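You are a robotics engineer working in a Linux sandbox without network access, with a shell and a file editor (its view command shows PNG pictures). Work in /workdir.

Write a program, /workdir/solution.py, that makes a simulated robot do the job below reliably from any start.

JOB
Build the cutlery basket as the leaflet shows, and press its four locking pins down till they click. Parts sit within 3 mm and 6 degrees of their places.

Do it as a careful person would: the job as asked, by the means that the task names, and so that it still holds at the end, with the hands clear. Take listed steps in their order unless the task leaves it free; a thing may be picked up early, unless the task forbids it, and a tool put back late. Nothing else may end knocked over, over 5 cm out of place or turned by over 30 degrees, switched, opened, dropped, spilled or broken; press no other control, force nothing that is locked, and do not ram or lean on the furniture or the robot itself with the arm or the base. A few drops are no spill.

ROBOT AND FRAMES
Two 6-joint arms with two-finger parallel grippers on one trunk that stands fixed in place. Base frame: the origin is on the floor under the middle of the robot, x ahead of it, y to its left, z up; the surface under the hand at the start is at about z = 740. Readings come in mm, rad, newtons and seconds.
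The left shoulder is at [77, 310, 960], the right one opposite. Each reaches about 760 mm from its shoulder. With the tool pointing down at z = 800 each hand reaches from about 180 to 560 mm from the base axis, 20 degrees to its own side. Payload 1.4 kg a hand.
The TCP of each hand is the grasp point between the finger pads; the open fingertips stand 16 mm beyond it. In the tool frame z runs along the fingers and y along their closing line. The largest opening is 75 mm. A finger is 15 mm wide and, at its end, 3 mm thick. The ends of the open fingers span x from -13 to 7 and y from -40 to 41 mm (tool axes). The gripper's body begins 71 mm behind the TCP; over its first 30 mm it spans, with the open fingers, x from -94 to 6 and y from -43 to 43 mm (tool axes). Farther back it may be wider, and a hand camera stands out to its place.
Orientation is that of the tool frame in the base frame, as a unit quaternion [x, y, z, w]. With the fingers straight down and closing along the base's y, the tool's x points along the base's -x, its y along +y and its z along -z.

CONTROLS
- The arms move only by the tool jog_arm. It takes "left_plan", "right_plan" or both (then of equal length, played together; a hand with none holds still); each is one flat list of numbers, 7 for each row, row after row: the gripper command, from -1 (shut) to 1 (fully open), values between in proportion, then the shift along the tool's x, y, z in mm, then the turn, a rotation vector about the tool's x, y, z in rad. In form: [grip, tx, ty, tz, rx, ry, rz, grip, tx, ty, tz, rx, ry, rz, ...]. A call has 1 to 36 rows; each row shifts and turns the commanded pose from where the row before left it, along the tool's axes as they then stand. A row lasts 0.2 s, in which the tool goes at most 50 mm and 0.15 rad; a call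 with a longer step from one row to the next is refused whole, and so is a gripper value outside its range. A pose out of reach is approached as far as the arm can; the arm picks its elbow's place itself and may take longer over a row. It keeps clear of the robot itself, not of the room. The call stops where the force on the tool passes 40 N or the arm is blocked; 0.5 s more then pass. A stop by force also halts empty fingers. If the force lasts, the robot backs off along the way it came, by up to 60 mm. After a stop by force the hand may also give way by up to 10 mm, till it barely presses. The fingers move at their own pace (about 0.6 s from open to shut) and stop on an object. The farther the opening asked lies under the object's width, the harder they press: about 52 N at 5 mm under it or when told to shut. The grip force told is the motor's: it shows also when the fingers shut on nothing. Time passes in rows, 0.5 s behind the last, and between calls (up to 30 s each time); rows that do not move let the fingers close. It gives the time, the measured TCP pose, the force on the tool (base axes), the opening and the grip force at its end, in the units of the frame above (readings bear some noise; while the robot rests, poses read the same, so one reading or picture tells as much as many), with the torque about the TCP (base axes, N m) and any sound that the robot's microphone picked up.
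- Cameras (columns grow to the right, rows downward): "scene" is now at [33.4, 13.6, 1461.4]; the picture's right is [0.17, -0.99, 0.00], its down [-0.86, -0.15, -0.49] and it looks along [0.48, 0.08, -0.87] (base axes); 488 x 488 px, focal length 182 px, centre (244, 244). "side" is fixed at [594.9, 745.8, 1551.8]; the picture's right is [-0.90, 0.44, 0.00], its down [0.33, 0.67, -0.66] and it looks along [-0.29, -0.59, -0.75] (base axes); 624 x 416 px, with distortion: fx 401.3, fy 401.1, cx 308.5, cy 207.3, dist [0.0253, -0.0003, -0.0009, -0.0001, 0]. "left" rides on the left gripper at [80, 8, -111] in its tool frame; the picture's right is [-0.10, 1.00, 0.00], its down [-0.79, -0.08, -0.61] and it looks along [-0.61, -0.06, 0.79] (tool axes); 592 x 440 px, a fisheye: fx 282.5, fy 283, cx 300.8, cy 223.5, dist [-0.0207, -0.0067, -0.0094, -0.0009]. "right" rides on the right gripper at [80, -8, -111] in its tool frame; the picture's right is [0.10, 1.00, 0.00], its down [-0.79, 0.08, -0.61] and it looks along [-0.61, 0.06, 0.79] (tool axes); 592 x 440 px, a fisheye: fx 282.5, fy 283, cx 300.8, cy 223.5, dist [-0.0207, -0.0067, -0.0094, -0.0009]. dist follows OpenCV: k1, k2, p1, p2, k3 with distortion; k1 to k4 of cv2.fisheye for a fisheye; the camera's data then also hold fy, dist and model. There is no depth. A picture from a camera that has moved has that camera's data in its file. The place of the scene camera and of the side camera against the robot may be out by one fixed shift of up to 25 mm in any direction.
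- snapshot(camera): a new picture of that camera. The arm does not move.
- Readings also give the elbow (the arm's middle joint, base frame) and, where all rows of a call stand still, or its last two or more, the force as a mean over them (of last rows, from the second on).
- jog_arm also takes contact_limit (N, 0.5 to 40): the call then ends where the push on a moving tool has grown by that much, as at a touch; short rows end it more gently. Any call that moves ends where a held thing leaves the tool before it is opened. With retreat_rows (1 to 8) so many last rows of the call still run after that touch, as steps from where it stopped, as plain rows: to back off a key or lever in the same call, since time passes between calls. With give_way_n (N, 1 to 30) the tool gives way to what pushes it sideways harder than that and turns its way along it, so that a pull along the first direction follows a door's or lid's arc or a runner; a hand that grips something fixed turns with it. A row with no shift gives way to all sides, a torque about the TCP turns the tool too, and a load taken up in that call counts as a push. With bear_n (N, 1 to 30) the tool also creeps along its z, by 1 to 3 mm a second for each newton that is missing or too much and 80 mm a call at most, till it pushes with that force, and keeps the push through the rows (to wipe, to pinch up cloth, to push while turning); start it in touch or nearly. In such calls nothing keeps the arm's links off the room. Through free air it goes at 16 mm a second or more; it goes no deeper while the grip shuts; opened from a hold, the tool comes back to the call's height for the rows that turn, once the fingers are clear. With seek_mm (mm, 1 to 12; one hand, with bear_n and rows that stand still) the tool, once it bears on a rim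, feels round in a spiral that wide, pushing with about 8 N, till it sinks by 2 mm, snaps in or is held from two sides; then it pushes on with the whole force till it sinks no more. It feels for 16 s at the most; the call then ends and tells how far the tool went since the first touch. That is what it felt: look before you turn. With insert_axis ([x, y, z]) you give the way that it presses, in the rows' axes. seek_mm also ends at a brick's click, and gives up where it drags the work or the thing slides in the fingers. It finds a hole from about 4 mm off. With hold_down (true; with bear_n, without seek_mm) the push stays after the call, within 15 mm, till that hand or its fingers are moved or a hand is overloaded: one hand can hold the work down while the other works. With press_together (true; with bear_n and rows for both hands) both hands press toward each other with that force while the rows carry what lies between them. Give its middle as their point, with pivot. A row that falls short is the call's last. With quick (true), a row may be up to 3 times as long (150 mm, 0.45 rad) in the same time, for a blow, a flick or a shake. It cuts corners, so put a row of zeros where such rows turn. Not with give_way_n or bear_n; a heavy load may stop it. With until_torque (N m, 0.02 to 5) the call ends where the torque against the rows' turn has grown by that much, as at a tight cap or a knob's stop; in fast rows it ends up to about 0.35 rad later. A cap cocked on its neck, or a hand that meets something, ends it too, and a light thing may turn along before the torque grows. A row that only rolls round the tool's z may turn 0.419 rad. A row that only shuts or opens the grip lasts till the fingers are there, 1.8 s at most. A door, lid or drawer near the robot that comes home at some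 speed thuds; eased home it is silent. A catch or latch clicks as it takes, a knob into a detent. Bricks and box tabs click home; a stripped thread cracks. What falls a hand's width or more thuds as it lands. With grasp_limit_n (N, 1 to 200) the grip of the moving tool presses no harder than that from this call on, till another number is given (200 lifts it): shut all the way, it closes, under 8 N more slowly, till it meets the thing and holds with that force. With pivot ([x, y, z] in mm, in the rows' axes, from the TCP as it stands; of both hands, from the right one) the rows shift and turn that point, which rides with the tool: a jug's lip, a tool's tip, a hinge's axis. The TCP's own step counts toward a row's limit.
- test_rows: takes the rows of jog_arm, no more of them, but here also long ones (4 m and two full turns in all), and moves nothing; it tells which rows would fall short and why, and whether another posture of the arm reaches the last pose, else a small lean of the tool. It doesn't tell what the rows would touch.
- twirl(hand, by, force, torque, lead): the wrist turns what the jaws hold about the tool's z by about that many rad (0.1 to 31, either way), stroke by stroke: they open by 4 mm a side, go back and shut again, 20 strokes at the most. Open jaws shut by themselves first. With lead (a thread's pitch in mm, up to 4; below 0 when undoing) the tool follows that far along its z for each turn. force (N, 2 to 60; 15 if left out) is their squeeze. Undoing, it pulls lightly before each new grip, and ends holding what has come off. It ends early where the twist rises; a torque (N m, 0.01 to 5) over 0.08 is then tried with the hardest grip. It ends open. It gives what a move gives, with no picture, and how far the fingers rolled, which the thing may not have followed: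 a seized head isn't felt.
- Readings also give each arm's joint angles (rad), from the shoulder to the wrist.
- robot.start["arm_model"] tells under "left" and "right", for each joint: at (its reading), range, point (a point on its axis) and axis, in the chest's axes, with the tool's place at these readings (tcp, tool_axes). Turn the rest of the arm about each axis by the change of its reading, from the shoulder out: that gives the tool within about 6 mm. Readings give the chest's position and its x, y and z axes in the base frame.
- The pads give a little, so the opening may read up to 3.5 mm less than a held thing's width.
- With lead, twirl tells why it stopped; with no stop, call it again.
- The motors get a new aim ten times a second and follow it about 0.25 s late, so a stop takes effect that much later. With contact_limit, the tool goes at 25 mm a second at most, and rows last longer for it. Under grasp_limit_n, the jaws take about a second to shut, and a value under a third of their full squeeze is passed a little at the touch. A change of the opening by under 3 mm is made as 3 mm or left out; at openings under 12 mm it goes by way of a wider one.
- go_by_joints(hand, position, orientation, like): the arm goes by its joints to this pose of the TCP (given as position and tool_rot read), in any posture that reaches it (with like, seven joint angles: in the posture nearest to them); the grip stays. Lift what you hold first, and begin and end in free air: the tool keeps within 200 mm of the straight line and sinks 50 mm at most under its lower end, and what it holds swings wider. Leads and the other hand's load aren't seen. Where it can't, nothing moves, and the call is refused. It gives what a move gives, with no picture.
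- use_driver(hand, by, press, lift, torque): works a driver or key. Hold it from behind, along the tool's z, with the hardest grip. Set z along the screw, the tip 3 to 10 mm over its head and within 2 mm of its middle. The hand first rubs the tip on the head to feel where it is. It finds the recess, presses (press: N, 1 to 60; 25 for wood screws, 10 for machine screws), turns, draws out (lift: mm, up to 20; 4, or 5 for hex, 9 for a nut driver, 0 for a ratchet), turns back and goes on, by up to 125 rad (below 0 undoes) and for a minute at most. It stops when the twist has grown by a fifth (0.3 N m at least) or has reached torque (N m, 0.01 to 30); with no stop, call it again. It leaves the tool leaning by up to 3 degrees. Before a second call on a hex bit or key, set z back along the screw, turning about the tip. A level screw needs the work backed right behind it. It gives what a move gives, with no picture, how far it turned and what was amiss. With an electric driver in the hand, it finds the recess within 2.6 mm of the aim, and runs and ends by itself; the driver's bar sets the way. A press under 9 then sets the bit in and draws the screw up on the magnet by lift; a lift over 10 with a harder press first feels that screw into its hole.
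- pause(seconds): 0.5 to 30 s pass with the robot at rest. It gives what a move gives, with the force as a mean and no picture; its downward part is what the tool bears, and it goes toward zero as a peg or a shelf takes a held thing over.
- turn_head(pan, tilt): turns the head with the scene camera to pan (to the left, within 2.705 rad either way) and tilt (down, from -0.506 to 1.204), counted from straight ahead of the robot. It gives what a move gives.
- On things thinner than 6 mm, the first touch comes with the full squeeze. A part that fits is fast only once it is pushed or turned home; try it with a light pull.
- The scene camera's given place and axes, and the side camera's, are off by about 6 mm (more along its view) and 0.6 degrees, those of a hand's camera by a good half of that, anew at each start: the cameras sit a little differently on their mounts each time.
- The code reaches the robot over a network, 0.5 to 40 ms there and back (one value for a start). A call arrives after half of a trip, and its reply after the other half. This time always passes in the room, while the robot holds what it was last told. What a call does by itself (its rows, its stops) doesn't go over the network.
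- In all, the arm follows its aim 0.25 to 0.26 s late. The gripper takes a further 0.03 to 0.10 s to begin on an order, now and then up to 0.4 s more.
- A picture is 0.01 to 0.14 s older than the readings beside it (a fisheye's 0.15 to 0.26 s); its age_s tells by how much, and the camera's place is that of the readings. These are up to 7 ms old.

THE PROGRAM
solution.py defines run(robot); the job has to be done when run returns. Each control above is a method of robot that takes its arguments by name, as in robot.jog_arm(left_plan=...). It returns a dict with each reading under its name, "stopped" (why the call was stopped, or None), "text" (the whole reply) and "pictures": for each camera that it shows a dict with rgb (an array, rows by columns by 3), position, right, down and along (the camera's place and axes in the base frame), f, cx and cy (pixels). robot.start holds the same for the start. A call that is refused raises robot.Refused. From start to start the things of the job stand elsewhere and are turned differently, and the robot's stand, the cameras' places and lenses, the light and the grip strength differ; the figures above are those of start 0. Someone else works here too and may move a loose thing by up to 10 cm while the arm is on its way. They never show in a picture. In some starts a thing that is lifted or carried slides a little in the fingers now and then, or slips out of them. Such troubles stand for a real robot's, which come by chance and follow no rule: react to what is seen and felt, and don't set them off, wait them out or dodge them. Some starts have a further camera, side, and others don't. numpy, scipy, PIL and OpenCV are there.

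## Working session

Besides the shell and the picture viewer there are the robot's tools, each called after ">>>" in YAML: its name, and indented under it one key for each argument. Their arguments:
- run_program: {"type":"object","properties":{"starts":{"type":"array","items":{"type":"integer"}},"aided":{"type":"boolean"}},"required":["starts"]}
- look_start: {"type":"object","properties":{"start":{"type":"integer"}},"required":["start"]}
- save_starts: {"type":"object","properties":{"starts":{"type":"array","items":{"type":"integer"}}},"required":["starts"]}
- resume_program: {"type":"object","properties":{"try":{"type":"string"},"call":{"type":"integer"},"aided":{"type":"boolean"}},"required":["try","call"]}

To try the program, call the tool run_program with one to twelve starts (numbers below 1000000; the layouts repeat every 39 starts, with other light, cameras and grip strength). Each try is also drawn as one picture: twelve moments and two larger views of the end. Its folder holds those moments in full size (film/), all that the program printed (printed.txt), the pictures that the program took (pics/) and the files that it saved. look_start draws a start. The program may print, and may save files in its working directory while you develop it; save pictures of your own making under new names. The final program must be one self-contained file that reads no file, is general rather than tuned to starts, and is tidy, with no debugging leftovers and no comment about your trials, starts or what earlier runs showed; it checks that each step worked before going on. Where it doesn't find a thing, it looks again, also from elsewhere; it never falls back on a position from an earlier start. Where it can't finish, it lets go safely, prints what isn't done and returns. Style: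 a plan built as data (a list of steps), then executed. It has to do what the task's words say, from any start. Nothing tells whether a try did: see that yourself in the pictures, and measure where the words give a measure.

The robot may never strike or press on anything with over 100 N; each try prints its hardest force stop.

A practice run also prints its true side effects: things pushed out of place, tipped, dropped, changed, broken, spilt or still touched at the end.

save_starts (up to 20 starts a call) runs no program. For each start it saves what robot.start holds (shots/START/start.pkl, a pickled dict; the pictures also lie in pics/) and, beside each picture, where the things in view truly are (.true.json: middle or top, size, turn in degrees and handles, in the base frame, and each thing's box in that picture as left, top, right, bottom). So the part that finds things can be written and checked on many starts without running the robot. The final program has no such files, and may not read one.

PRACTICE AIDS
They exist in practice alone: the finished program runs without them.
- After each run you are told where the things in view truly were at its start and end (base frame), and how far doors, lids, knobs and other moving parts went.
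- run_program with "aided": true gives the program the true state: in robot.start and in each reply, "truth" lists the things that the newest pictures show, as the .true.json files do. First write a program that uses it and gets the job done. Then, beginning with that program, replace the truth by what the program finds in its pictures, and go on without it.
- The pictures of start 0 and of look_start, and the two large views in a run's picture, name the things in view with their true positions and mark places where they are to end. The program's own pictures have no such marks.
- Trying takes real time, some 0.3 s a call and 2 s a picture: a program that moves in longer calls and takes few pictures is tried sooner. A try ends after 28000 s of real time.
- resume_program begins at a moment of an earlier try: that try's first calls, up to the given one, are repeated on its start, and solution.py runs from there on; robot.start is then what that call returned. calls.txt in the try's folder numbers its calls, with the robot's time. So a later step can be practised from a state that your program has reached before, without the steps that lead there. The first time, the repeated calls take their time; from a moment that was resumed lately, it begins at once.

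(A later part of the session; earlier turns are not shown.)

```bash
cd /workdir && cat src/j_job.py
```

```text
# ---------------------------------------------------------------- the job

LOOKS = {"right": [(330, -350), (500, -350), (500, -50), (350, -50)], "left": [(330, 300), (500, 300), (450, 100)]}
NEAR_EDGE, FAR_EDGE, SHIFT_REACH = (200, -650), (800, 600), 104
PIN_PROUD = 10.0
PRESS_FORCES = (9, 14, 19, 24, 30)
COST_LIMITS = (14, 20, np.inf)


def slab(top):
    """Stands for whatever may lie on the table unseen."""
    shape = Shape(DARK)
    shape.solid((0, -900, 700), (1200, 900, top))
    return shape, np.eye(4)


class Job(Worker):
    """The steps of the job.  Each does only what is still missing, so it can be tried again."""

    def __init__(self, robot):
        super().__init__(robot)
        self.dice, self.setbacks, self.views = np.random.default_rng(0), 0, []
        self.basket = self.rail_tray = None

    def scan(self, arm, targets, distance, unseen, **wishes):
        """Pictures of places on the table; after a setback they are taken from elsewhere."""
        if len(targets):
            self.park(self.other(arm))
        self.world.fixtures += unseen
        try:
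            astray = self.dice.normal(size=(len(targets), 2)) * 25 * min(self.setbacks, 2)
            views = [self.look_at(arm, (*target, TABLE + 20), distance, **wishes) for target in targets + astray]
        finally:
            del self.world.fixtures[1:]
        return [view for view in views if view]

    def survey(self):
        world = self.world
        world.forget()
        unseen = [slab(850)] + [(SHAPES["leaflet"], at(530, y, TABLE) @ turned(LEAFLET_LEAN * Y)) for y in (-200, 200)]
        for arm in self.arms:
            arm.reset_aim()
        self.views = [view for arm in self.arms for view in self.scan(arm, LOOKS[arm.side], 330, unseen)]
        for kind in GUESSES:
            thing = world.add(kind, np.eye(4), np.ones(6))
            if not discover(world, self.views, thing):
                raise Trouble(f"the {kind} isn't found")
            if kind == "long divider":
                tray = self.add_tray("divider tray", thing, -CLIP_ROWS[1], doubts(1.5, 0.1, 0.0003, 0.01))
                for y in np.delete(CLIP_ROWS, 1):
                    world.add("long divider" if y < 0 else "short divider", tray.pose @ at(0, y, TRAY_FLOOR),
                              doubts(1.5, 0.3, 0.02, 0.01), tray)
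                self.settle_rows(tray)
            if kind == "rail":
                self.rail_tray = tray = self.add_tray("rail tray", thing, 0, doubts(2, 0.1, 0.0003, 0.02))
                for x in RACK_HOLES:
                    world.add("pin", tray.pose @ at(x, PIN_RACK_Y, 8), doubts(0.7, 0.5, 0.03, 0.001), tray)
            world.study(self.views, world.things[world.things.index(thing):])
        if min(world.backing([view], world.things) for view in self.views) < 0.4 - 0.08 * self.setbacks:
            raise Trouble("the pictures of the table don't agree")
        self.basket = world.of("basket")[0]
        for _ in range(4):
            world.add("post", self.rail_tray.pose @ at(25, 50), np.ones(6)).lost = True

    def add_tray(self, kind, part, y, sigmas):
        tray = self.world.add(kind, part.pose @ at(0, y, -TRAY_FLOOR), sigmas, part)
        part.base, tray.base = tray, None
        return tray

    def settle_rows(self, tray):
        """The divider that was found may be either of the two yellow ones."""
        options, scores = [tray.pose @ at(0, y) for y in CLIP_ROWS[1:4]], []
        for pose in options:
            self.world.put(tray, pose, doubts(3, 0.1, 0.0003, 0.015))
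            scores.append(self.world.backing(self.views, self.world.family(tray)))
        self.world.put(tray, options[np.argmax(scores)], doubts(4, 0.1, 0.0003, 0.02))
        for divider in self.world.family(tray):
            self.world.loosen(divider, doubts(1.2, 0, 0.015, 0.008))

    def known(self):
        return self.world.placed(self.arms)

    def lost(self, kind):
        return [thing for thing in self.world.of(kind) if thing.lost]

    def count_posts(self):
        """Finds the posts: those in the rack, then those that lie or stand about."""
        world, tray = self.world, self.rail_tray
        views = self.scan(self.right, apply(tray.pose, [(-50, 60, 0), (70, 60, 0)])[:, :2], 250, [slab(822)])
        for seat in self.free(self.rack_seats(), "post"):
            score, pose = try_shape(views + self.views[:4], SHAPES["post"], seat.pose, POST_DOUBT, Solids(self.known()))
            for post in self.lost("post")[:int(score > 0.48 and norm(pose[:3, 3] - seat.pose[:3, 3]) < 5)]:
                world.put(post, seat.pose, doubts(0.7, 0.3, 0.01, 0.001), tray)
                post.lost = False
        for view in views:
            world.see(view, [post for post in world.of("post") if not post.lost])
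        self.search("post", tray.place[:2] + (25, 50), (215, 170), views)

    def search(self, kind, middle, reach, views):
        """Looks for the lost posts or pins round a place, and looks again where it is in doubt."""
        reach = np.add(reach, 50 * min(self.setbacks, 3))
        low, high = np.maximum(middle - reach, NEAR_EDGE), np.minimum(middle + reach, FAR_EDGE)
        targets = low + (high - low) * [(0.15, 0.28), (0.15, 0.8), (0.5, 0.8), (0.82, 0.8), (0.82, 0.28)]
        for bar, steepness in ((0.75, 90), (0.68, 65), (0.55, 90)):
            lost = self.lost(kind)
            if not lost:
                return
            for arm, own in ((self.right, targets[:, 1] < 150), (self.left, targets[:, 1] >= 150)):
                views = views + self.scan(arm, targets[own], 250, [slab(822)], steepness=steepness * DEG)
            found = FINDERS[kind](views, low, high, self.known())[:len(lost) + 1]
            for thing, (score, pose) in zip(lost, found):
                if score > bar:
                    self.world.put(thing, pose, doubts(2, 2.5, 0.05, 0.001))
                    thing.lost, thing.haunts, thing.misses = False, [], []
            targets = np.array([pose[:2, 3] for score, pose in found if score <= bar] or [middle])
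        if self.lost(kind):
            raise Trouble(f"a {kind} isn't found")

    def rack_seats(self):
        return [Seat(self.rail_tray, at(x, POST_RACK_Y, POST_RACK_HIGH + SHOULDER_AT), SPIGOT, 7) for x in RACK_HOLES]

    def stages(self, kind):
        """Places to put a post or pin down for a better grip: leaning on the rail or the pin rack, or lying in the open."""
        tray, solids = self.rail_tray, self.world.solids(self.arms)
        if kind == "post":
            leaning = [at(x, 80, 25.5) @ turned(-64 * DEG * X) for x in RACK_HOLES]
            leaning += [at(-112, y, 25.5) @ turned(-64 * DEG * Y) for y in (-62, 62)]
            lying, headings = at(z=POST_RADIUS) @ turned(90 * DEG * Y), spins(8)[:4]
        else:
            feet = [at(x, -108, 7, 90 * DEG) for x in (-50, 0, 50)] + [at(-159, PIN_RACK_Y, 7), at(159, PIN_RACK_Y, 7, np.pi)]
            leaning = [foot @ turned(55.5 * DEG * Y) for foot in feet]
            lying, headings = at(-60, 0, PIN_RADIUS) @ turned(84.7 * DEG * Y), spins(8)
        stages = [Seat(tray, pose) for pose in leaning if all(
            norm(thing.place - (tray.pose @ pose)[:3, 3]) > 32 for thing in self.world.of(kind))]
        spots = tray.place * [1, 1, 0] + combos(np.arange(-110, 140, 12), np.arange(190, 520, 12), [TABLE])
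        room = np.minimum(solids.distance(spots + 12 * Z), 90) - abs(spots[:, 1]) / 20
        return stages + [Seat(None, at(*spots[room.argmax()]) @ heading @ lying) for heading in headings if room.max() > 35]

    def seats(self, kind):
        """The basket's seats for a kind of part, those farthest from the robot first."""
        basket, top = self.basket, BASKET_HIGH + 2 * SHOULDER_AT
        return sorted({
            "long divider": [Seat(basket, at(0, y, FLOOR), BASKET_HIGH - FLOOR, 9) for y in LONG_SLOTS],
            "short divider": [Seat(basket, at(x, 0, FLOOR, np.pi / 2), BASKET_HIGH - FLOOR, 9) for x in SHORT_SLOTS],
            "post": [Seat(basket, at(*corner, BASKET_HIGH + SHOULDER_AT), SPIGOT, 7) for corner in CORNERS],
            "rail": [Seat(basket, at(z=top), SPIGOT, 7)],
            "pin": [Seat(basket, at(*corner, top + RAIL_HIGH + HEAD_HIGH - PIN_LONG + PIN_PROUD),
                         PIN_LONG - HEAD_HIGH - PIN_PROUD - 1.5, 8, PIN_PROUD) for corner in CORNERS],
        }[kind], key=lambda seat: -seat.pose[0, 3])

    def free(self, seats, kind):
        return [seat for seat in seats if not any(map(seat.holds, self.world.of(kind)))]

    def spare(self, seats, kind):
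        return [thing for thing in self.world.of(kind) if not any(seat.holds(thing) for seat in seats)]

    def fill(self, things, seats, limits):
        """Takes one of the things to a seat, or puts it down where it can be gripped better; tells whether it could."""
        kind, stages = things[0].kind, []
        for limit in limits:
            if self.transfer(things, seats[:1], limit) or self.transfer(things, seats[1:], limit):
                return True
            if kind in FINDERS and not stages:
                stages = self.stages(kind)
                for stage in stages:
                    onward = best_errand(self.world, [Thing(kind, stage.pose, None, None)], seats[:2], 18)
                    stage.toll = onward.cost / 2 if onward else np.inf
            if self.transfer(things, [stage for stage in stages if stage.toll < limit], 0.9 * limit):
                return True
        return False

    def gather_posts(self, count, limits):
        """Stands loose posts in the rack till it holds so many, or none of them can be taken at these costs."""
        rack = self.rack_seats()
        for _ in range(6):
            loose = self.spare(rack, "post")
            if len(loose) <= 4 - count or not self.fill(loose, self.free(rack, "post"), limits):
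                return

    def building_sites(self):
        """Places for the basket, the handiest first; None stands for where it is."""
        basket = self.basket
        front = min(apply(tray.pose, np.insert(combos((-1, 1), (-1, 1)) * TRAY_HALF, 2, 0, axis=1))[:, 0].min()
                    for tray in self.world.of("rail tray", "divider tray"))
        sites = np.array([at(x, y, TABLE, yaw) for x, y, yaw in combos(
            np.arange(320, 560, 15), basket.place[1] + np.arange(-75, 76, 15), np.arange(-60, 120, 15) * DEG)])
        rim = apply(sites, basket.shape.edges[np.isclose(basket.shape.edges[:, 2], 0.7), :3][::2] + 6 * Z)
        sites, rim = (each[rim[..., 0].min(1) > max(front - 10, 225)] for each in (sites, rim))
        sites = sites[self.world.solids([*self.arms, basket]).distance(rim).min(1) > 12]
        sites = np.vstack([[basket.pose], sites[np.argsort(sites[:, 0, 3])][:250]])
        turns = wrap(np.arctan2(sites[:, 1, 0], sites[:, 0, 0]) - yaw_of(basket.pose), np.pi)
        costs = 1.0 + norm(sites[:, :3, 3] - basket.place) / 200 + abs(turns)
        costs[0] = -1.0
        for post in self.spare(self.rack_seats(), "post"):
            gaps = norm(np.maximum(abs(apply(inverse(sites), [post.place])[:, 0, :2]) - BASKET_HALF, 0))
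            costs += np.maximum(110 - gaps, 0) / 12
        for kind in ("long divider", "short divider", "rail", "pin"):
            way, starts = HANDLING[kind], np.array([thing.pose for thing in self.world.of(kind)])
            picks = [way.costs + reach_costs(arm, way, starts, way.lift).max(0) for arm in self.arms]
            for seat in self.seats(kind):
                costs += np.min([(pick + reach_costs(arm, way, sites @ seat.offset, seat.depth + HOVER)).min(1)
                                 for arm, pick in zip(self.arms, picks)], 0)
        return [sites[i] if i else None for i in np.argsort(costs)[:8]]

    def bring_basket(self):
        for site in self.building_sites():
            if site is None or self.transfer([self.basket], [Seat(None, site)]):
                return

    def install(self, kind, count):
        """Fits parts of a kind till the basket holds so many."""
        seats = self.seats(kind)
        for _ in range(5):
            free, spare = self.free(seats, kind), self.spare(seats, kind)
            if len(seats) - len(free) >= count:
                return self.settle(kind) if kind != "pin" else None
            if not self.fill(spare, free, COST_LIMITS):
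                raise Trouble(f"no hand can take a {kind} to its seat")
        raise Trouble(f"the {kind} doesn't stay in its seat")

    def seated(self, kind):
        return [(thing, seat) for seat in self.seats(kind) for thing in self.world.of(kind) if seat.holds(thing)]

    def settle(self, kind):
        """Presses down what stands too high."""
        for thing, seat in self.seated(kind):
            for _ in range(4):
                heights = seat.misfit(thing)[:, 2]
                if heights.max() < 2.5:
                    break
                self.press(thing, HANDLING[kind].spots[heights.argmax()], heights.max(), PRESS_FORCES[:2 + self.setbacks])
            else:
                raise Trouble(f"the {kind} doesn't go right down")

    def lock_pins(self, count):
        """Presses pins down till so many have clicked."""
        for pin, seat in self.seated("pin")[:count]:
            if not pin.locked:
                snapped = self.press(pin, PIN_LONG * Z, max(seat.misfit(pin)[0, 2], 0), PRESS_FORCES)
                pin.locked = snapped or (pin.fit.used and seat.misfit(pin)[0, 2] < 1 and self.setbacks > 0)
                if not pin.locked:
                    raise Trouble("a pin hasn't clicked")

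    def inspect(self):
        """Looks at the finished basket from both sides."""
        for arm in self.arms:
            self.park(self.other(arm))
            self.look_at(arm, self.basket.place + 100 * Z, 280, steepness=65 * DEG)
        for kind in ("long divider", "short divider", "post", "rail", "pin"):
            if self.free(self.seats(kind), kind):
                raise Trouble(f"a {kind} is out of its seat")
            self.settle(kind)

    def withdraw(self):
        for arm in self.arms:
            self.park(arm)

    def look_round(self, thing, haunts):
        """Pictures from above and aslant of the places where a lost thing has been."""
        places = [thing.place[:2]]
        for seat in haunts:
            if min(norm(seat.pose[:2, 3] - place) for place in places) > 80:
                places.append(seat.pose[:2, 3])
        top = max(apply(rider.pose, rider.shape.balls()[:, :3])[:, 2].max() for rider in self.world.family(thing.root))
        unseen, views = [slab(822 if thing.haunts else max(822, top + 15))], []
        for arm in sorted(self.arms, key=lambda arm: 300 * len(self.held(arm)) - arm.outward * thing.place[1]):
            for steepness in (90, 55) if len(views) < 2 else ():
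                views += self.scan(arm, np.array(places), 300 if thing.root.kind in CARRIERS else 250, unseen, steepness=steepness * DEG)
        if not views:
            raise Trouble(f"no camera can look for the {thing.kind}")
        return views

    def find_again(self, thing):
        """Looks for a lost thing where it has been, and then round about."""
        world, root, haunts = self.world, thing.root, thing.haunts or [seat_of(thing)]
        views = self.look_round(thing, haunts)
        if root is not thing and world.backing(views, [root]) < 0.45:
            sweep(world, views, root, seat_of(root), SHIFT_REACH)
        reaches = (0,) if thing.kind in FINDERS else (0, SHIFT_REACH)
        if any(sweep(world, views, thing, seat, reach) for reach in reaches for seat in haunts):
            thing.lost, thing.haunts = False, []
        elif thing.kind in FINDERS:
            places = np.array([thing.place[:2]] + [seat.pose[:2, 3] for seat in haunts])
            self.search(thing.kind, places.mean(0), np.ptp(places, axis=0) / 2 + SHIFT_REACH + 20, views)
        else:
            raise Trouble(f"the {thing.kind} is lost")
        for view in views:
            world.see(view, world.family(thing.root))

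    def recover(self):
        """Frees the arms, finds what is lost, and fits or puts back what a hand still holds."""
        for arm in self.arms:
            for thing in self.held(arm):
                if not self.pinches(arm):
                    self.world.hand_over(thing, None, np.zeros(6))
                    thing.lost = True
            if not self.held(arm):
                arm.grip(max(arm.gap, 32))
            if clearance(arm, arm.joints, arm.gap, self.obstacles(arm), self.cargo(arm)) < 12:
                arm.rise(40)
            arm.reset_aim()
        if self.setbacks > 1:
            self.world.mistrust()
        for thing in self.world.things:
            if thing.lost:
                self.find_again(thing)
        if self.errand and self.errand.thing.hand:
            self.deliver(self.errand.seat if self.setbacks < 3 else self.errand.thing.haunts[0])

    def attempt(self, step, *arguments):
        """Tries a step till it has worked; tells whether it has."""
        for self.setbacks in range(7):
            try:
                if self.setbacks:
                    self.recover()
                step(self, *arguments)
                return True
            except (Trouble, self.robot.Refused) as trouble:
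                print(f"Setback: {trouble}")
        return False

    def give_up(self):
        """Lowers what a hand still holds till it rests, lets go and withdraws."""
        for arm in self.arms:
            for thing in self.held(arm):
                for _ in range(60):
                    goal = moved(arm.tool(), -8 * Z)
                    arm.slide(goal)
                    if norm(arm.miss(goal, FINGERTIP)) > 5:
                        break
                self.world.hand_over(thing, None, np.zeros(6))
                arm.grip(40)
                arm.rise(50)
        self.withdraw()


PARTS = (("long divider", 2), ("short divider", 3), ("post", 4), ("rail", 1), ("pin", 4))
PLAN = [
    ("find the basket, the trays and their parts", Job.survey),
    ("find the posts", Job.count_posts),
    *((f"rack post {count} if it is easy to take", Job.gather_posts, count, COST_LIMITS[:2]) for count in range(1, 5)),
    ("bring the basket within reach", Job.bring_basket),
    *((f"rack post {count}", Job.gather_posts, count, COST_LIMITS) for count in range(1, 5)),
    *((f"fit {kind} {count} of {total}", Job.install, kind, count) for kind, total in PARTS for count in range(1, total + 1)),
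    *((f"press pin {count} of 4 till it clicks", Job.lock_pins, count) for count in range(1, 5)),
    ("check the basket", Job.inspect),
    ("take the hands away", Job.withdraw),
]


def run(robot):
    job = Job(robot)
    for done, (_, *step) in enumerate(PLAN):
        if not job.attempt(*step):
            print("Not done: " + "; ".join(text for text, *_ in PLAN[done:]))
            job.attempt(Job.give_up)
            return
    print("The basket is built and its four pins are locked.")
```

```bash
cd /workdir && cat src/i_work.py
```

```text
# ---------------------------------------------------------------- looking, taking and fitting

PARKED = np.array([-0.75, 0, 1.55, 1.3, 1.57, 0])
DODGES = [(0, 0), (0, 0), (1.3, 0), (-0.7, 1.1), (-0.7, -1.1), (1.1, 1.9), (-2.2, 0), (1.1, -1.9)]
FINGERTIP = np.array([PAD_X, 0, 15.5])
PADS = at(PAD_X, 0, 6)
SLIDE_DOUBT = np.array([1.0, 0.05, 1.0, 0.002, 0.018, 0.002])
STRAY_DOUBTS = {**dict.fromkeys(CARRIERS, doubts(8, 0.1, 0.0003, 0.04)),
                **dict.fromkeys(("post", "pin"), doubts(4, 4, 0.18, 0.001))}


class Worker:
    """The skills of the two arms."""

    def __init__(self, robot):
        self.robot, self.world = robot, World()
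        self.right, self.left = self.arms = [Arm(robot, side, self.world) for side in ("right", "left")]
        self.errand = None

    def other(self, arm):
        return self.left if arm is self.right else self.right

    def held(self, arm):
        return [thing for thing in self.world.things if thing.hand is arm]

    def cargo(self, arm):
        return [(thing.shape, thing.own_pose) for thing in self.held(arm)]

    def obstacles(self, arm):
        return self.world.solids([arm, *self.held(arm)])

    def travel(self, arm, joints):
        if abs(joints - arm.joints).max() > 0.06:
            arm.glide(way_to(arm, joints, self.obstacles(arm), self.cargo(arm)))

    def park(self, arm):
        self.travel(arm, PARKED)

    def slacken(self, thing, amount):
        """The held thing may have slid in the fingers."""
        self.world.loosen(thing, amount * SLIDE_DOUBT, thing.hand.tool() @ PADS)

    def look(self, arm):
        """Takes a picture and fits all that it shows, the held things last."""
        world = self.world
        view = world.view_of(arm, self.robot.snapshot(camera=arm.side)["pictures"][arm.side])
        things = [thing for thing in world.things if not thing.hand and not thing.missing]
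        for thing in things:
            if not thing.base and thing.kind in STRAY_DOUBTS:
                world.reconsider(view, thing, STRAY_DOUBTS[thing.kind], 0.62)
        world.see(view, things)
        for thing in self.held(self.right) + self.held(self.left):
            world.reconsider(view, thing, 8 * SLIDE_DOUBT, 0.42, thing.hand.tool() @ PADS)
            world.see(view, [thing])
        return view

    def look_at(self, arm, target, distance, **wishes):
        """A picture of a place, or None if the arm can't take one."""
        joints = vantage(arm, np.array(target, float), self.obstacles(arm), self.cargo(arm), distance, **wishes)
        if joints is None:
            return None
        self.travel(arm, joints)
        return self.look(arm)

    def watch(self, arm, target):
        """Has the other hand's camera look at the work from the side; gives that arm in a list if it can."""
        own = unit((target - arm.camera()[:3, 3]) * [1, 1, 0])
        lower = Solids([(shape, moved(pose, -drop * Z)) for shape, pose in arm.parts() for drop in (-35, 10, 60)])
        try:
            seen = self.look_at(self.other(arm), target, 230, steepness=40 * DEG, keep_off=lower,
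                                wish=lambda sights: 2 * dot(sights, own) ** 2)
        except Trouble:
            seen = None
        return [self.other(arm)] if seen else []

    def expect(self, thing):
        """The last picture must have shown the thing, or what rests on it."""
        fits = [rider.fit for rider in self.world.family(thing) if not rider.lost]
        if sum(fit.points * (fit.support - 0.38) for fit in fits) < -2:
            thing.lost = True
            raise Trouble(f"the {thing.kind} isn't where it was")

    def pinches(self, arm):
        return arm.gap == 0 and max(self.errand.width - 4.5, 1.5) < arm.opening < self.errand.width + 3

    def hover(self, arm, goal, points, slack, watchers=()):
        """Comes to rest at a pose that depends on what is seen there, keeping higher till the arm gets it right."""
        error = 6.0
        for _ in range(5):
            spare = np.clip(1.5 * (error - 1), 0, 8)
            arm.run_in(raised(goal(), spare), points)
            error = norm(arm.miss(raised(goal(), spare), points) * [1, 1, 0.4]).max()
            for eye in (arm, *watchers):
                self.look(eye)
            if error < slack and norm(arm.miss(raised(goal(), spare), points)).max() < 3 * slack:
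                break

    def take(self, errand):
        arm, thing, way, tips = errand.arm, errand.thing, HANDLING[errand.thing.kind], FINGERTIP[None]

        def goal(height=22):
            return raised(thing.pose @ errand.grip, height)

        self.errand, arm.gap = errand, errand.gap
        self.world.turn_over(thing, errand.turn)
        self.park(self.other(arm))
        self.travel(arm, arm.joints_for(goal(HOVER + 15))[0])
        self.world.loosen(thing, doubts(0.5, 0.2, 0.003 if way.flat else 0.025, 0.003) * (1 if thing.base else 2))
        self.look(arm)
        self.expect(thing)
        thing.misses.append(goal(0))
        self.hover(arm, goal, tips, np.clip((errand.gap - errand.width) / 7, 0.9, 1.8))
        arm.run_in(goal(), tips, 22)
        if norm(arm.miss(goal(0), tips)).max() > 6.5:
            raise Trouble(f"the fingers don't get round the {thing.kind}")
        arm.grip(0)
        if not self.pinches(arm):
            raise Trouble(f"the fingers have missed the {thing.kind}")
        thing.haunts = [seat_of(thing), errand.seat]
        thing.misses.pop()
        self.world.hand_over(thing, arm, np.zeros(6))
        self.centre(thing, errand.grip)
        self.lift(arm, way.lift, 15 if thing.haunts[0].base else 0)

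    def centre(self, thing, grip):
        """The pads have set the thing straight between them."""
        pose, flat = thing.own_pose, HANDLING[thing.kind].flat
        axis = pose[:3, :3] @ (grip[:3, 1] if flat else Z)
        turn = np.cross(axis, Y if flat else unit(axis * [1, 0, 1]))
        pivot = at(*apply(pose @ grip, (PAD_X, 0, 6)))
        pose = moved(pivot @ turned(turn) @ inverse(pivot) @ pose, -pivot[1, 3] * Y)
        spread = adjoint(inverse(pose) @ pivot) * [1.0, 0.3, 0.7, 0.012, 0.025, 0.012]
        self.world.regrip(thing, pose, spread * (4 if thing.kind == "basket" else 1))

    def lift(self, arm, height, straight):
        """Goes up, at first straight, and then aside where something overhangs."""
        shifts = np.vstack([0 * X] + [reach * spins(8)[:, :3, 0] for reach in (8, 16, 32)])
        heights = np.append(np.linspace(5, 35, 7), np.linspace(36, height, 6))
        steps = np.outer(heights, Z) + np.clip((heights - straight) / 20, 0, 1)[:, None] * shifts[:, None]
        paths, margins = arm.joints_for(moved(arm.tool(), steps))
        gaps = clearance(arm, paths[:, heights > 2 * straight], arm.opening, self.obstacles(arm), self.cargo(arm))
        costs = (np.maximum(9 - gaps, 0) ** 2).mean(1) + 0.3 * norm(shifts) + 100 * (margins.min(1) < 0.02)
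        arm.glide(paths[costs.argmin()], 20)

    def carry(self, arm, thing, seat, gap):
        """Brings the held thing over a seat; gives the turn in which it will sit there."""
        way = HANDLING[thing.kind]
        turn, _ = Stances(arm, seat.pose, way.upright_turns, inverse(thing.own_pose)[None], [gap], seat.depth + HOVER,
                          self.world.solids([*self.arms, thing])).best(0)
        if turn is None:
            raise Trouble(f"the {arm.side} arm can't reach the seat of the {thing.kind}")
        turn = way.upright_turns[turn]
        self.travel(arm, arm.joints_for(moved(seat.pose @ turn @ inverse(thing.own_pose), (seat.depth + HOVER) * Z))[0])
        if not self.pinches(arm):
            raise Trouble(f"the {thing.kind} has slipped out")
        self.slacken(thing, 1.5)
        self.look(arm)
        if seat.base:
            self.expect(seat.base)
        return turn

    def set_down(self, arm, thing, seat, gap):
        """Puts the held basket down on the table, without much care for its place."""
        turn = self.carry(arm, thing, Seat(None, seat.pose), gap)
        arm.slide(moved(seat.pose @ turn @ self.errand.grip, -3 * Z), 8)
        landed = at(*thing.place[:2], TABLE, yaw_of(thing.pose))
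        arm.grip(gap)
        self.world.put(thing, landed, doubts(5, 0.2, 0.0005, 0.03))
        thing.haunts = []
        arm.rise(HOVER + 15)
        self.look(arm)
        self.expect(thing)

    def fit_in(self, arm, thing, seat, gap):
        """Slides the held thing into a seat, trying a little to each side where it meets the rim."""
        way, turn = HANDLING[thing.kind], self.carry(arm, thing, seat, gap)

        def goal(height, dodge=(0, 0)):
            return moved(seat.pose @ turn @ inverse(thing.own_pose), (*dodge, height))

        def points():
            return apply(thing.own_pose, way.points) if seat.catch else PADS[None, :3, 3]

        def watch():
            return self.watch(arm, apply(goal(seat.depth), points()).mean(0) + (30 if seat.proud else 10) * Z)

        def sinks(depth):
            arm.push(3, points().mean(0))
            self.slacken(thing, 0.5)
            if seat.base:
                self.world.loosen(seat.base, doubts(0.6, 0.05, 0.0003, 0.003))
            for eye in [arm] + watchers:
                self.look(eye)
            return -arm.miss(goal(seat.depth - depth), points())[:, 2].min() < 2.5

        def slides():
            arm.push(0, points().mean(0), rests=0)
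            arm.slide(goal(seat.depth - 20), 10)
            return sinks(16)

        watchers = watch() if seat.proud else []
        for attempt, dodge in enumerate(DODGES):
            self.hover(arm, lambda: goal(seat.depth + 6, dodge), points(), 0.9, watchers if seat.proud else ())
            if seat.catch and not watchers and (attempt or self.world.doubt(thing, seat.base, way.points)[:2].max() > 0.7):
                watchers = watch()
            arm.run_in(goal(seat.depth + 1, dodge), points(), 1 + seat.catch)
            if sinks(seat.catch) and (not seat.proud or slides()) or not seat.catch:
                break
            arm.rise(seat.depth + 20 + arm.miss(goal(0), points())[:, 2].max())
            self.slacken(thing, 1.5)
            for eye in watchers:
                self.look(eye)
        else:
            raise Trouble(f"the {thing.kind} won't go in")
        if seat.catch:
            arm.push(0 if seat.proud else 3, points().mean(0), rests=0)
            arm.slide(goal(-1), 10)
            arm.push(way.force, points().mean(0))
        arm.push(0, points().mean(0))
        self.let_go(arm, thing, seat, turn, gap)
        for eye in watchers + [arm]:
            self.look(eye)
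        self.expect(thing)
        if not seat.catch:
            self.look_across(arm, thing)

    def let_go(self, arm, thing, seat, turn, gap):
        """A seat that has caught a thing tells its place better than the hand does."""
        if seat.catch:
            height = seat.misfit(thing)[:, 2].mean() - seat.proud
            self.world.put(thing, moved(seat.pose @ turn, np.clip(height, -seat.proud / 2, seat.depth) * Z), doubts(0.4, 2.5, 0.012, 0.003), seat.base)
            self.world.loosen(seat.base, doubts(1.5, 0.05, 0.0003, 0.006))
        else:
            self.world.hand_over(thing, None, doubts(3, 3, 0.1, 0.001))
        thing.haunts = []
        arm.grip(gap)
        arm.rise(HOVER)

    def look_across(self, arm, thing):
        """A look from the side tells how a loose post or pin leans."""
        self.world.loosen(thing, doubts(1, 1, 0.06, 0.001))
        if self.look_at(arm, thing.place, 210, steepness=50 * DEG, wish=lambda sights: 6 * (sights[:, :2] @ thing.pose[:2, 2]) ** 2):
            self.expect(thing)

    def deliver(self, seat):
        errand = self.errand
        (self.set_down if errand.thing.kind == "basket" else self.fit_in)(errand.arm, errand.thing, seat, errand.gap)

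    def transfer(self, things, seats, limit=np.inf):
        """Takes one of the things to one of the seats; tells whether a hand can do that at a cost under the limit."""
        errand = best_errand(self.world, things, seats, limit) if things and seats else None
        if errand:
            self.take(errand)
            self.deliver(errand.seat)
        return bool(errand)

    def press(self, thing, spot, travel, forces):
        """Presses a thing down with the shut fingertips, harder and harder till it snaps; tells whether it did."""
        grips = np.array([pinch(0 * Z, tilt * DEG, FINGERTIP[2]) @ at(z=-abs(tilt) / 6) for tilt in (0, -12, 12, -24, 24, -36, 36)])
        options = []
        for arm in self.arms:
            stances = Stances(arm, at(*apply(thing.pose, spot)), spins(12), grips, [0] * len(grips), HOVER,
                              self.world.solids([*self.arms, thing]))
            for grip in range(len(grips)):
                turn, cost = stances.best(grip)
                options.append((cost + 0.4 * grip, arm, stances.poses[grip, turn or 0]))
        cost, arm, pose = min(options, key=lambda option: option[0])
        if cost == np.inf:
            raise Trouble(f"no hand can press on the {thing.kind}")
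        stance = moved(pose, -apply(thing.pose, spot))

        def goal(height):
            return moved(stance, apply(thing.pose, spot) + height * Z)

        self.park(self.other(arm))
        arm.gap = 40
        self.travel(arm, arm.joints_for(goal(HOVER))[0])
        self.look(arm)
        arm.grip(0)
        for _ in range(3):
            arm.run_in(goal(8), FINGERTIP[None])
            if norm(arm.miss(goal(8), FINGERTIP)) < 2:
                break
        arm.run_in(goal(2), FINGERTIP[None], 3)
        arm.heard = ""
        arm.push(forces[0], FINGERTIP, rests=0)
        arm.slide(goal(-travel), 4)
        for force in forces[1:]:
            if "snap" not in arm.heard:
                arm.push(force, FINGERTIP)
        sunk = np.clip(arm.miss(goal(0), FINGERTIP)[2], 0, travel)
        thing.own_pose = moved(thing.pose, -sunk * Z)
        self.world.loosen(thing, doubts(0.3, 2, 0.005, 0.003))
        self.world.loosen(thing.root, doubts(1, 0.05, 0.0003, 0.004))
        arm.push(0, FINGERTIP, rests=0)
        arm.rise(HOVER)
        arm.grip(40)
        self.look(arm)
        return "snap" in arm.heard
```

```bash
cd /workdir && cat dev/t18.py dev/fake.py dev/log.py dev/seg.sh dev/build.sh
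```

```text
from ds import *
from fake import *
def phi(g): return round(np.degrees(np.arccos(abs(g[2,2]))))
for s in (map(int,sys.argv[1:]) if sys.argv[1:] else range(39)):
    J=true_job2(s); out=[]; t0=time.time(); w=J.world
    if s in S2:
        V,T,tp=views2(s); C=J.rail.pose@inverse([P for k,P in T if k=='rail'][0]); w.of('leaflet')[0].own_pose=C@[P for k,P in T if k=='leaflet'][0]
    def take(e): J.errand=e; out.append(f"{e.thing.kind[:2]}{getattr(e.thing,'tilt','')}{'R'+str(e.seat.offset[:2,3].round()) if e.thing.kind=='post' and not e.seat.depth else ''}{e.arm.side[0] if e.thing.kind in('rail','basket') or e.arm.side=='left' and e.thing.kind in('post','pin') else ''}:{e.cost:.0f}")
    def deliver(seat): J.errand.thing.own_pose=seat.pose; J.errand.thing.tilt=''
    J.take=take; J.deliver=deliver
    J.look_across=lambda *a:0
    try:
        for text,step,*a in PLAN[2:-6]: step(J,*a)
    except Trouble as e: out.append('FAIL '+str(e))
    print(s,*out,f'{time.time()-t0:.0f}s',flush=True)
"""An ideal stand-in for the robot, for planning tests."""
import sys,pickle; sys.path.insert(0,'/workdir/dev')
from sol import *
class Fake:
    def __init__(s,start):
        s.Refused=KeyError; s.start=pickle.load(open(f'/workdir/shots/{start}/start.pkl','rb')); s.t=0; s.open={'left':75,'right':75}
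        s.T={k:forward(k,np.delete(s.start[k+'_joint angles'],2)) for k in s.open}
        from ds import truth_of
        s.start['truth']=truth_of(start)
    def reply(s):
        r={'stopped':None,'text':'','t':round(s.t,1)}
        for k,T in s.T.items(): r.update({k+'_position':T[:3,3].copy(),k+'_joint angles':np.insert(solve_joints(k,T)[0],2,0),k+'_opening':s.open[k]})
        return r
    def go_by_joints(s,**k): return s.reply()
    def snapshot(s,camera): return {'pictures':s.start['pictures']}
    def jog_arm(s,**k):
        for side in s.T:
            if side+'_plan' in k:
                for r in np.reshape(k[side+'_plan'],(-1,7)):
                    assert norm(r[1:4])<=50 and norm(r[4:])<=.15
                    s.T[side]=nudged(s.T[side],r[1:]); s.open[side]=37.5*(r[0]+1); s.t+=.2
        s.t+=.5; return s.reply()
def true_job(s):
    from ds import truth_of,tpose
    J=Job(Fake(s)); w=J.world
    for t in truth_of(s):
        k,P=tpose(t)
        if k and k not in ('rail tray','pin','divider tray'): w.add(k,P,np.ones(6))
    J.basket,J.rail=w.of('basket')[0],w.of('rail')[0]
    J.rail_tray=w.add('rail tray',J.rail.pose@at(0,0,-4),np.ones(6))
    w.add('divider tray',sorted(w.of('short divider'),key=lambda t:t.place[1])[0].pose@at(0,0,-4),np.ones(6))
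    for x in RACK_HOLES: w.add('pin',J.rail_tray.pose@at(x,PIN_RACK_Y,8),np.ones(6))
    w.add('leaflet',at(J.rail.place[0]+215,J.basket.place[1]-60,747)@turned(Y*LEAFLET_LEAN),np.ones(6))
    return J
def true_job2(s):
    from ds import truth_of
    J=true_job(s); w=J.world; tr=[t for t in truth_of(s) if t['name']=='corner post']; ry=yaw_of(J.rail.pose)
    far=0
    for p,t in zip(w.of('post'),tr):
        x,y,_=apply(inverse(J.rail.pose),p.place); tilt=t['tilt']
        if tilt==90: az=np.radians(t['yaw']+90)
        elif x>190: az=0; far=p.place[0]+35*np.sin(tilt*DEG)+4-np.tan(LEAFLET_LEAN)*(p.place[2]+35*np.cos(tilt*DEG)-747)
        elif y>140: az=ry+np.pi/2
        elif abs(y)>70: az=ry+np.sign(y)*np.pi/2
        else: az=ry+(x<0)*np.pi
        p.own_pose=along(rot(Z*az)@rot(Y*min(tilt,180-tilt)*DEG)@Z,p.place); p.rack=tilt<4 and abs(p.place[2]-784)<1.2; p.tilt=tilt
    lf=w.of('leaflet')[0]
    lf.own_pose[0,3]=far or max(lf.own_pose[0,3]+10,max(p.place[0]+(38 if p.tilt==90 else 15) for p in w.of('post')))
    return J


# ---- dev logging
import pickle,time,traceback,sys
np.set_printoptions(precision=1,suppress=True,linewidth=220)
_F=open('log.txt','w',buffering=1); _S={'t':0,'n':0,'call':0}
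def log(*a): print(f"[{_S['t']:.0f}|{_S['call']}]",*a,file=_F)
def _draw(view,w,gamma=.7):
    im=(255*(np.clip(view.rgb[...,::-1],0,255)/255)**gamma).astype('u1').copy()
    for t in w.things:
        if t.fit is None or not t.fit.points or t.lost: continue
        px=view.outline(t.shape,t.pose,w.solids([t,view.hand]),view.free)[0]
        col=(0,255,0) if t.fit.used else (255,0,255)
        for p in px: im[int(p[1]+.5),int(p[0]+.5)]=col
    return im
def _wrap(cls,name,after=None,before=None):
    f=getattr(cls,name)
    def g(s,*a,**k):
        if before: before(s,*a,**k)
        r=f(s,*a,**k)
        if after: after(s,r,*a,**k)
        return r
    setattr(cls,name,g)
class Spy:
    def __init__(s,r): s.r=r; s.start=r.start; s.Refused=r.Refused
    def __getattr__(s,n):
        def f(**k):
            _S['call']+=1
            r=getattr(s.r,n)(**k); _S['t']=r.get('t',_S['t']); _S['truth']=r.get('truth',_S.get('truth'))
            if n!='snapshot':
                for l in r['text'].split('\n'):
                    if l.strip() and not l.startswith(('t:','left_','right_','chest','head pan','left joints allow','right joints allow')) and (l not in _S.setdefault('seen',set()) or 'heard' in l or 'stop' in l):
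                        _S['seen'].add(l); log('  TEXT',l[:200])
            else:
                for t in r.get('truth') or []:
                    o=_S.setdefault('tr',{}).setdefault(t['name'],[]); c=np.array(t['centre'])
                    if ('tray' in t['name'] or 'basket' in t['name']) and o and norm(o[-1]-c)>2.5: log('  TRUEMOVE',t['name'],o[-1],c)
                    if not o or norm(o[-1]-c)>2.5: o.append(c)
            return r
        return f
def _tag(t): return t.kind.split()[0][:2]+('T' if 'tray' in t.kind else '')
def _look(s,v,arm):
    _S['n']+=1; cv2.imwrite(f"v{_S['n']:03d}.jpg",_draw(v,s.world),[1,88])
    log(f"  v{_S['n']} {arm.side[0]}",' '.join(f"{_tag(t)}{'*' if t.hand else ''}:{t.fit.points}/{t.fit.support:.2f}{'' if t.fit.used else '!'}"+(f"({norm(t.fit.step[:3]):.1f})" if t.fit.used and norm(t.fit.step[:3])>1 else '') for t in s.world.things if t.fit and (t is _S.get('thing') or t.fit.points>20 and (t.kind=='basket' or not t.fit.used or norm(t.fit.step[:3])>1.5))),_S.get('focus',str)())
_wrap(Worker,'look',_look)
def _run(A,r,goal,points,beyond=0):
    m=A.miss(raised(goal,-beyond),points); log('  run',beyond,m[0],m[-1] if len(m)>1 else '')
_wrap(Arm,'run_in',_run)
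_wrap(Arm,'push',lambda A,r,f,p,**k: log('  push',f,apply(A.tool(),p),'F',np.array(A.reply[A.side+'_contact_force'])))
_wrap(Arm,'grip',lambda A,r,g: log('  grip',g,round(A.opening,1)))
def _true(s,t):
    tr=_S.get('truth') or []; ref=s.basket if norm(t.place-s.basket.place)<230 and t is not s.basket else s.rail_tray
    b=[x for x in tr if x['name'].endswith(ref.kind)]; c=[x for x in tr if x['name'].endswith(t.kind)]
    if not b or not c: return ''
    mid={'post':0,'pin':49,'rail':7,'basket':35}.get(t.kind,38); est=apply(t.pose,mid*Z)-apply(ref.pose,(35 if ref is s.basket else 22)*Z)
    c=min(c,key=lambda x:norm(np.array(x['centre'])-b[0]['centre']-est))
    return f"t-e {np.array(c['centre'])-b[0]['centre']-est} tilt {c['tilt']}"
def _take(s,e):
    T=e.thing.pose@e.turn@e.grip; log('TAKE',e.thing.kind,e.arm.side,f'cost {e.cost:.1f} at',e.thing.place,'tool z',T[:3,2].round(2).tolist(),'phi',round(np.degrees(np.arctan2(-e.grip[0,2],-e.grip[2,2]))),'grip',e.grip[:3,3],e.gap,'q',e.arm.joints_for(T)[0])
    _S['thing']=e.thing; _S['focus']=lambda:_true(s,e.thing)
_wrap(Worker,'take',None,_take)
def _focus(s,t,seat):
    def focus():
        p=seat.misfit(t)
        return f"rel {p[0]}{p[-1] if len(p)>1 else ''} sd {s.world.doubt(t,seat.base,HANDLING[t.kind].points)} {('in '+str(t.own_pose[:3,3])) if t.hand else ''} {_true(s,t)}" if abs(p[:,:2]).max()<30 else ''
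    _S['thing']=t; _S['focus']=focus
def _fit(s,arm,t,seat,gap):
    log('FIT',t.kind,'seat',seat.pose[:3,3],seat.base and seat.base.kind); _focus(s,t,seat)
_wrap(Worker,'fit_in',None,_fit)
def _press(s,t,spot,travel,f):
    log('PRESS',t.kind,apply(t.pose,spot),round(travel,1)); _focus(s,t,[b for a,b in s.seated(t.kind) if a is t][0])
_wrap(Worker,'press',None,_press)
_wrap(Job,'find_again',lambda s,r,t: log('FOUND',t.kind,t.place),lambda s,t: log('SEEK',t.kind,t.place))
_wrap(Job,'search',lambda s,r,k,*a: log('POSTS',[(p.place.round().tolist(),round(np.degrees(np.arccos(abs(p.pose[2,2]))))) for p in s.world.of(k)]))
def _logged(name,show):
    f=globals()[name]
    def g(*a,**k):
        r=f(*a,**k); show(r,*a); return r
    globals()[name]=g
for _k,_n in (('post','find_posts'),('pin','find_pins')):
    _logged(_n,lambda r,*a: log('  loose',[(round(float(x),2),p[:3,3].round().tolist()) for x,p in r[:5]])); FINDERS[_k]=globals()[_n]
_logged('sweep',lambda r,w,v,t,seat,reach: log('  sweep',t.kind,reach,r,t.place,round(w.backing(v,[t]),2)))
_wrap(World,'reconsider',lambda w,r,v,t,*a: log('  RECON',t.kind,t.place-_S['was']) if norm(t.place-_S['was'])>2 else 0,lambda w,v,t,*a: _S.update(was=t.place.copy()))
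_logged('discover',lambda r,w,v,t: log('  discover',t.kind,r,t.place))
_try=try_shape
def try_shape(views,shape,guess,sig,others):
    r=_try(views,shape,guess,sig,others)
    if sys._getframe(1).f_code.co_name=='count_posts': log('  rack',round(r[0],2),r[1][:3,3]-guess[:3,3])
    return r
_print=print
def print(*a,**k):
    if not k: log('PRINT',*a)
    _print(*a,**k)
_run_plan=run
def run(robot):
    t0=time.time()
    try: _run_plan(Spy(robot))
    except Exception as e:
        log(traceback.format_exc()); print(repr(e))
    print(_S['t'],_S['n'],round(time.time()-t0))
#!/bin/bash
# seg.sh dir t0 t1 [filter]
awk -F'[][|]' -v a=$2 -v b=$3 '$2>=a && $2<=b' /workdir/runs/$1/log.txt | grep -v "${4:- grip }" | sed -E 's/ sd \[[^]]*\]//; s/ (ba|ra|lo|sh|le|raT|diT|po|pi):[0-9]+\/[0-9.]+!?(\([0-9.]+\))?//g; s/\|[0-9]+\]/]/; s/ +/ /g; s/\[ /[/g; s/ \]/]/g' | cut -c1-150
#!/bin/bash
cd /workdir; cat src/[a-z]_*.py > dev/sol.py; cp dev/sol.py solution.py; for f in "$@"; do cat $f >> solution.py; done
```

```bash
cd /workdir/dev && export OPENBLAS_NUM_THREADS=1 && (timeout 500 python3 t18.py 4 5 9 12 0 > /tmp/a.txt 2>&1 & timeout 500 python3 t18.py 14 20 34 37 1 > /tmp/b.txt 2>&1; wait; cat /tmp/a.txt /tmp/b.txt | cut -c1-400)
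```

```text
4 po90R[25. 80.]:13 po:6 bal:2 po90l:19 po90R[-75.  80.]:15 po:11 lo:2 lo:2 sh:2 sh:2 sh:2 po0:3 po:4 po:2 po:3 rar:3 pi:2 pil:4 pi:2 pi:2 85s
5 po0:2 po114:6 po90R[75. 80.]:23 po:8 lo:2 lo:2 sh:3 sh:2 sh:2 po:3 po0l:3 po:2 po:2 rar:3 pi:2 pil:4 pi:2 pi:3 35s
9 po121:3 po90:8 po116:7 bar:2 po52R[-112.   62.]:30 po:7 lo:3 lo:2 sh:4 sh:2 sh:2 po:3 po:4 po:3 po:3 rar:3 pi:2 pi:4 pi:2 pi:2 25s
12 po90:17 po59R[-75.  80.]:18 po:10 lo:2 lo:2 sh:2 sh:2 sh:2 po0:3 po0l:3 po:2 po:3 rar:3 pi:2 pil:3 pi:2 pi:3 37s
0 po0:4 po36:7 bal:2 lo:2 lo:2 sh:2 sh:2 sh:2 po0:3 po:4 po0:2 po:2 rar:3 pi:2 pil:4 pi:2 pi:2 15s
14 po60R[-75.  80.]:17 po:6 bar:2 po90:13 lo:2 lo:2 sh:2 sh:2 sh:2 po:3 po0:3 po0:2 po:2 rar:3 pi:2 pi:3 pi:2 pi:2 39s
20 po0:2 bar:2 po90R[75. 80.]:21 po:7 lo:2 lo:2 sh:4 sh:2 sh:2 po:2 po:4 po0:3 po0:2 rar:3 pi:2 pi:3 pi:2 pi:2 30s
34 po67R[-75.  80.]:12 po:7 bar:2 po90R[-112.   62.]:30 po:6 lo:2 lo:2 sh:3 sh:2 sh:2 po0:3 po:4 po0:3 po:3 rar:3 pi:2 pi:3 pi:2 pi:2 42s
37 po0:4 po101:9 bar:2 po90:26 lo:2 lo:2 sh:3 sh:2 sh:2 po0:3 po:4 po:3 po:3 rar:3 pi:2 pi:3 pi:2 pi:2 29s
1 po116:7 bar:2 lo:2 lo:2 sh:3 sh:2 sh:2 po0:3 po0:4 po:2 po0:2 rar:3 pi:2 pi:3 pi:2 pi:2 8s
```

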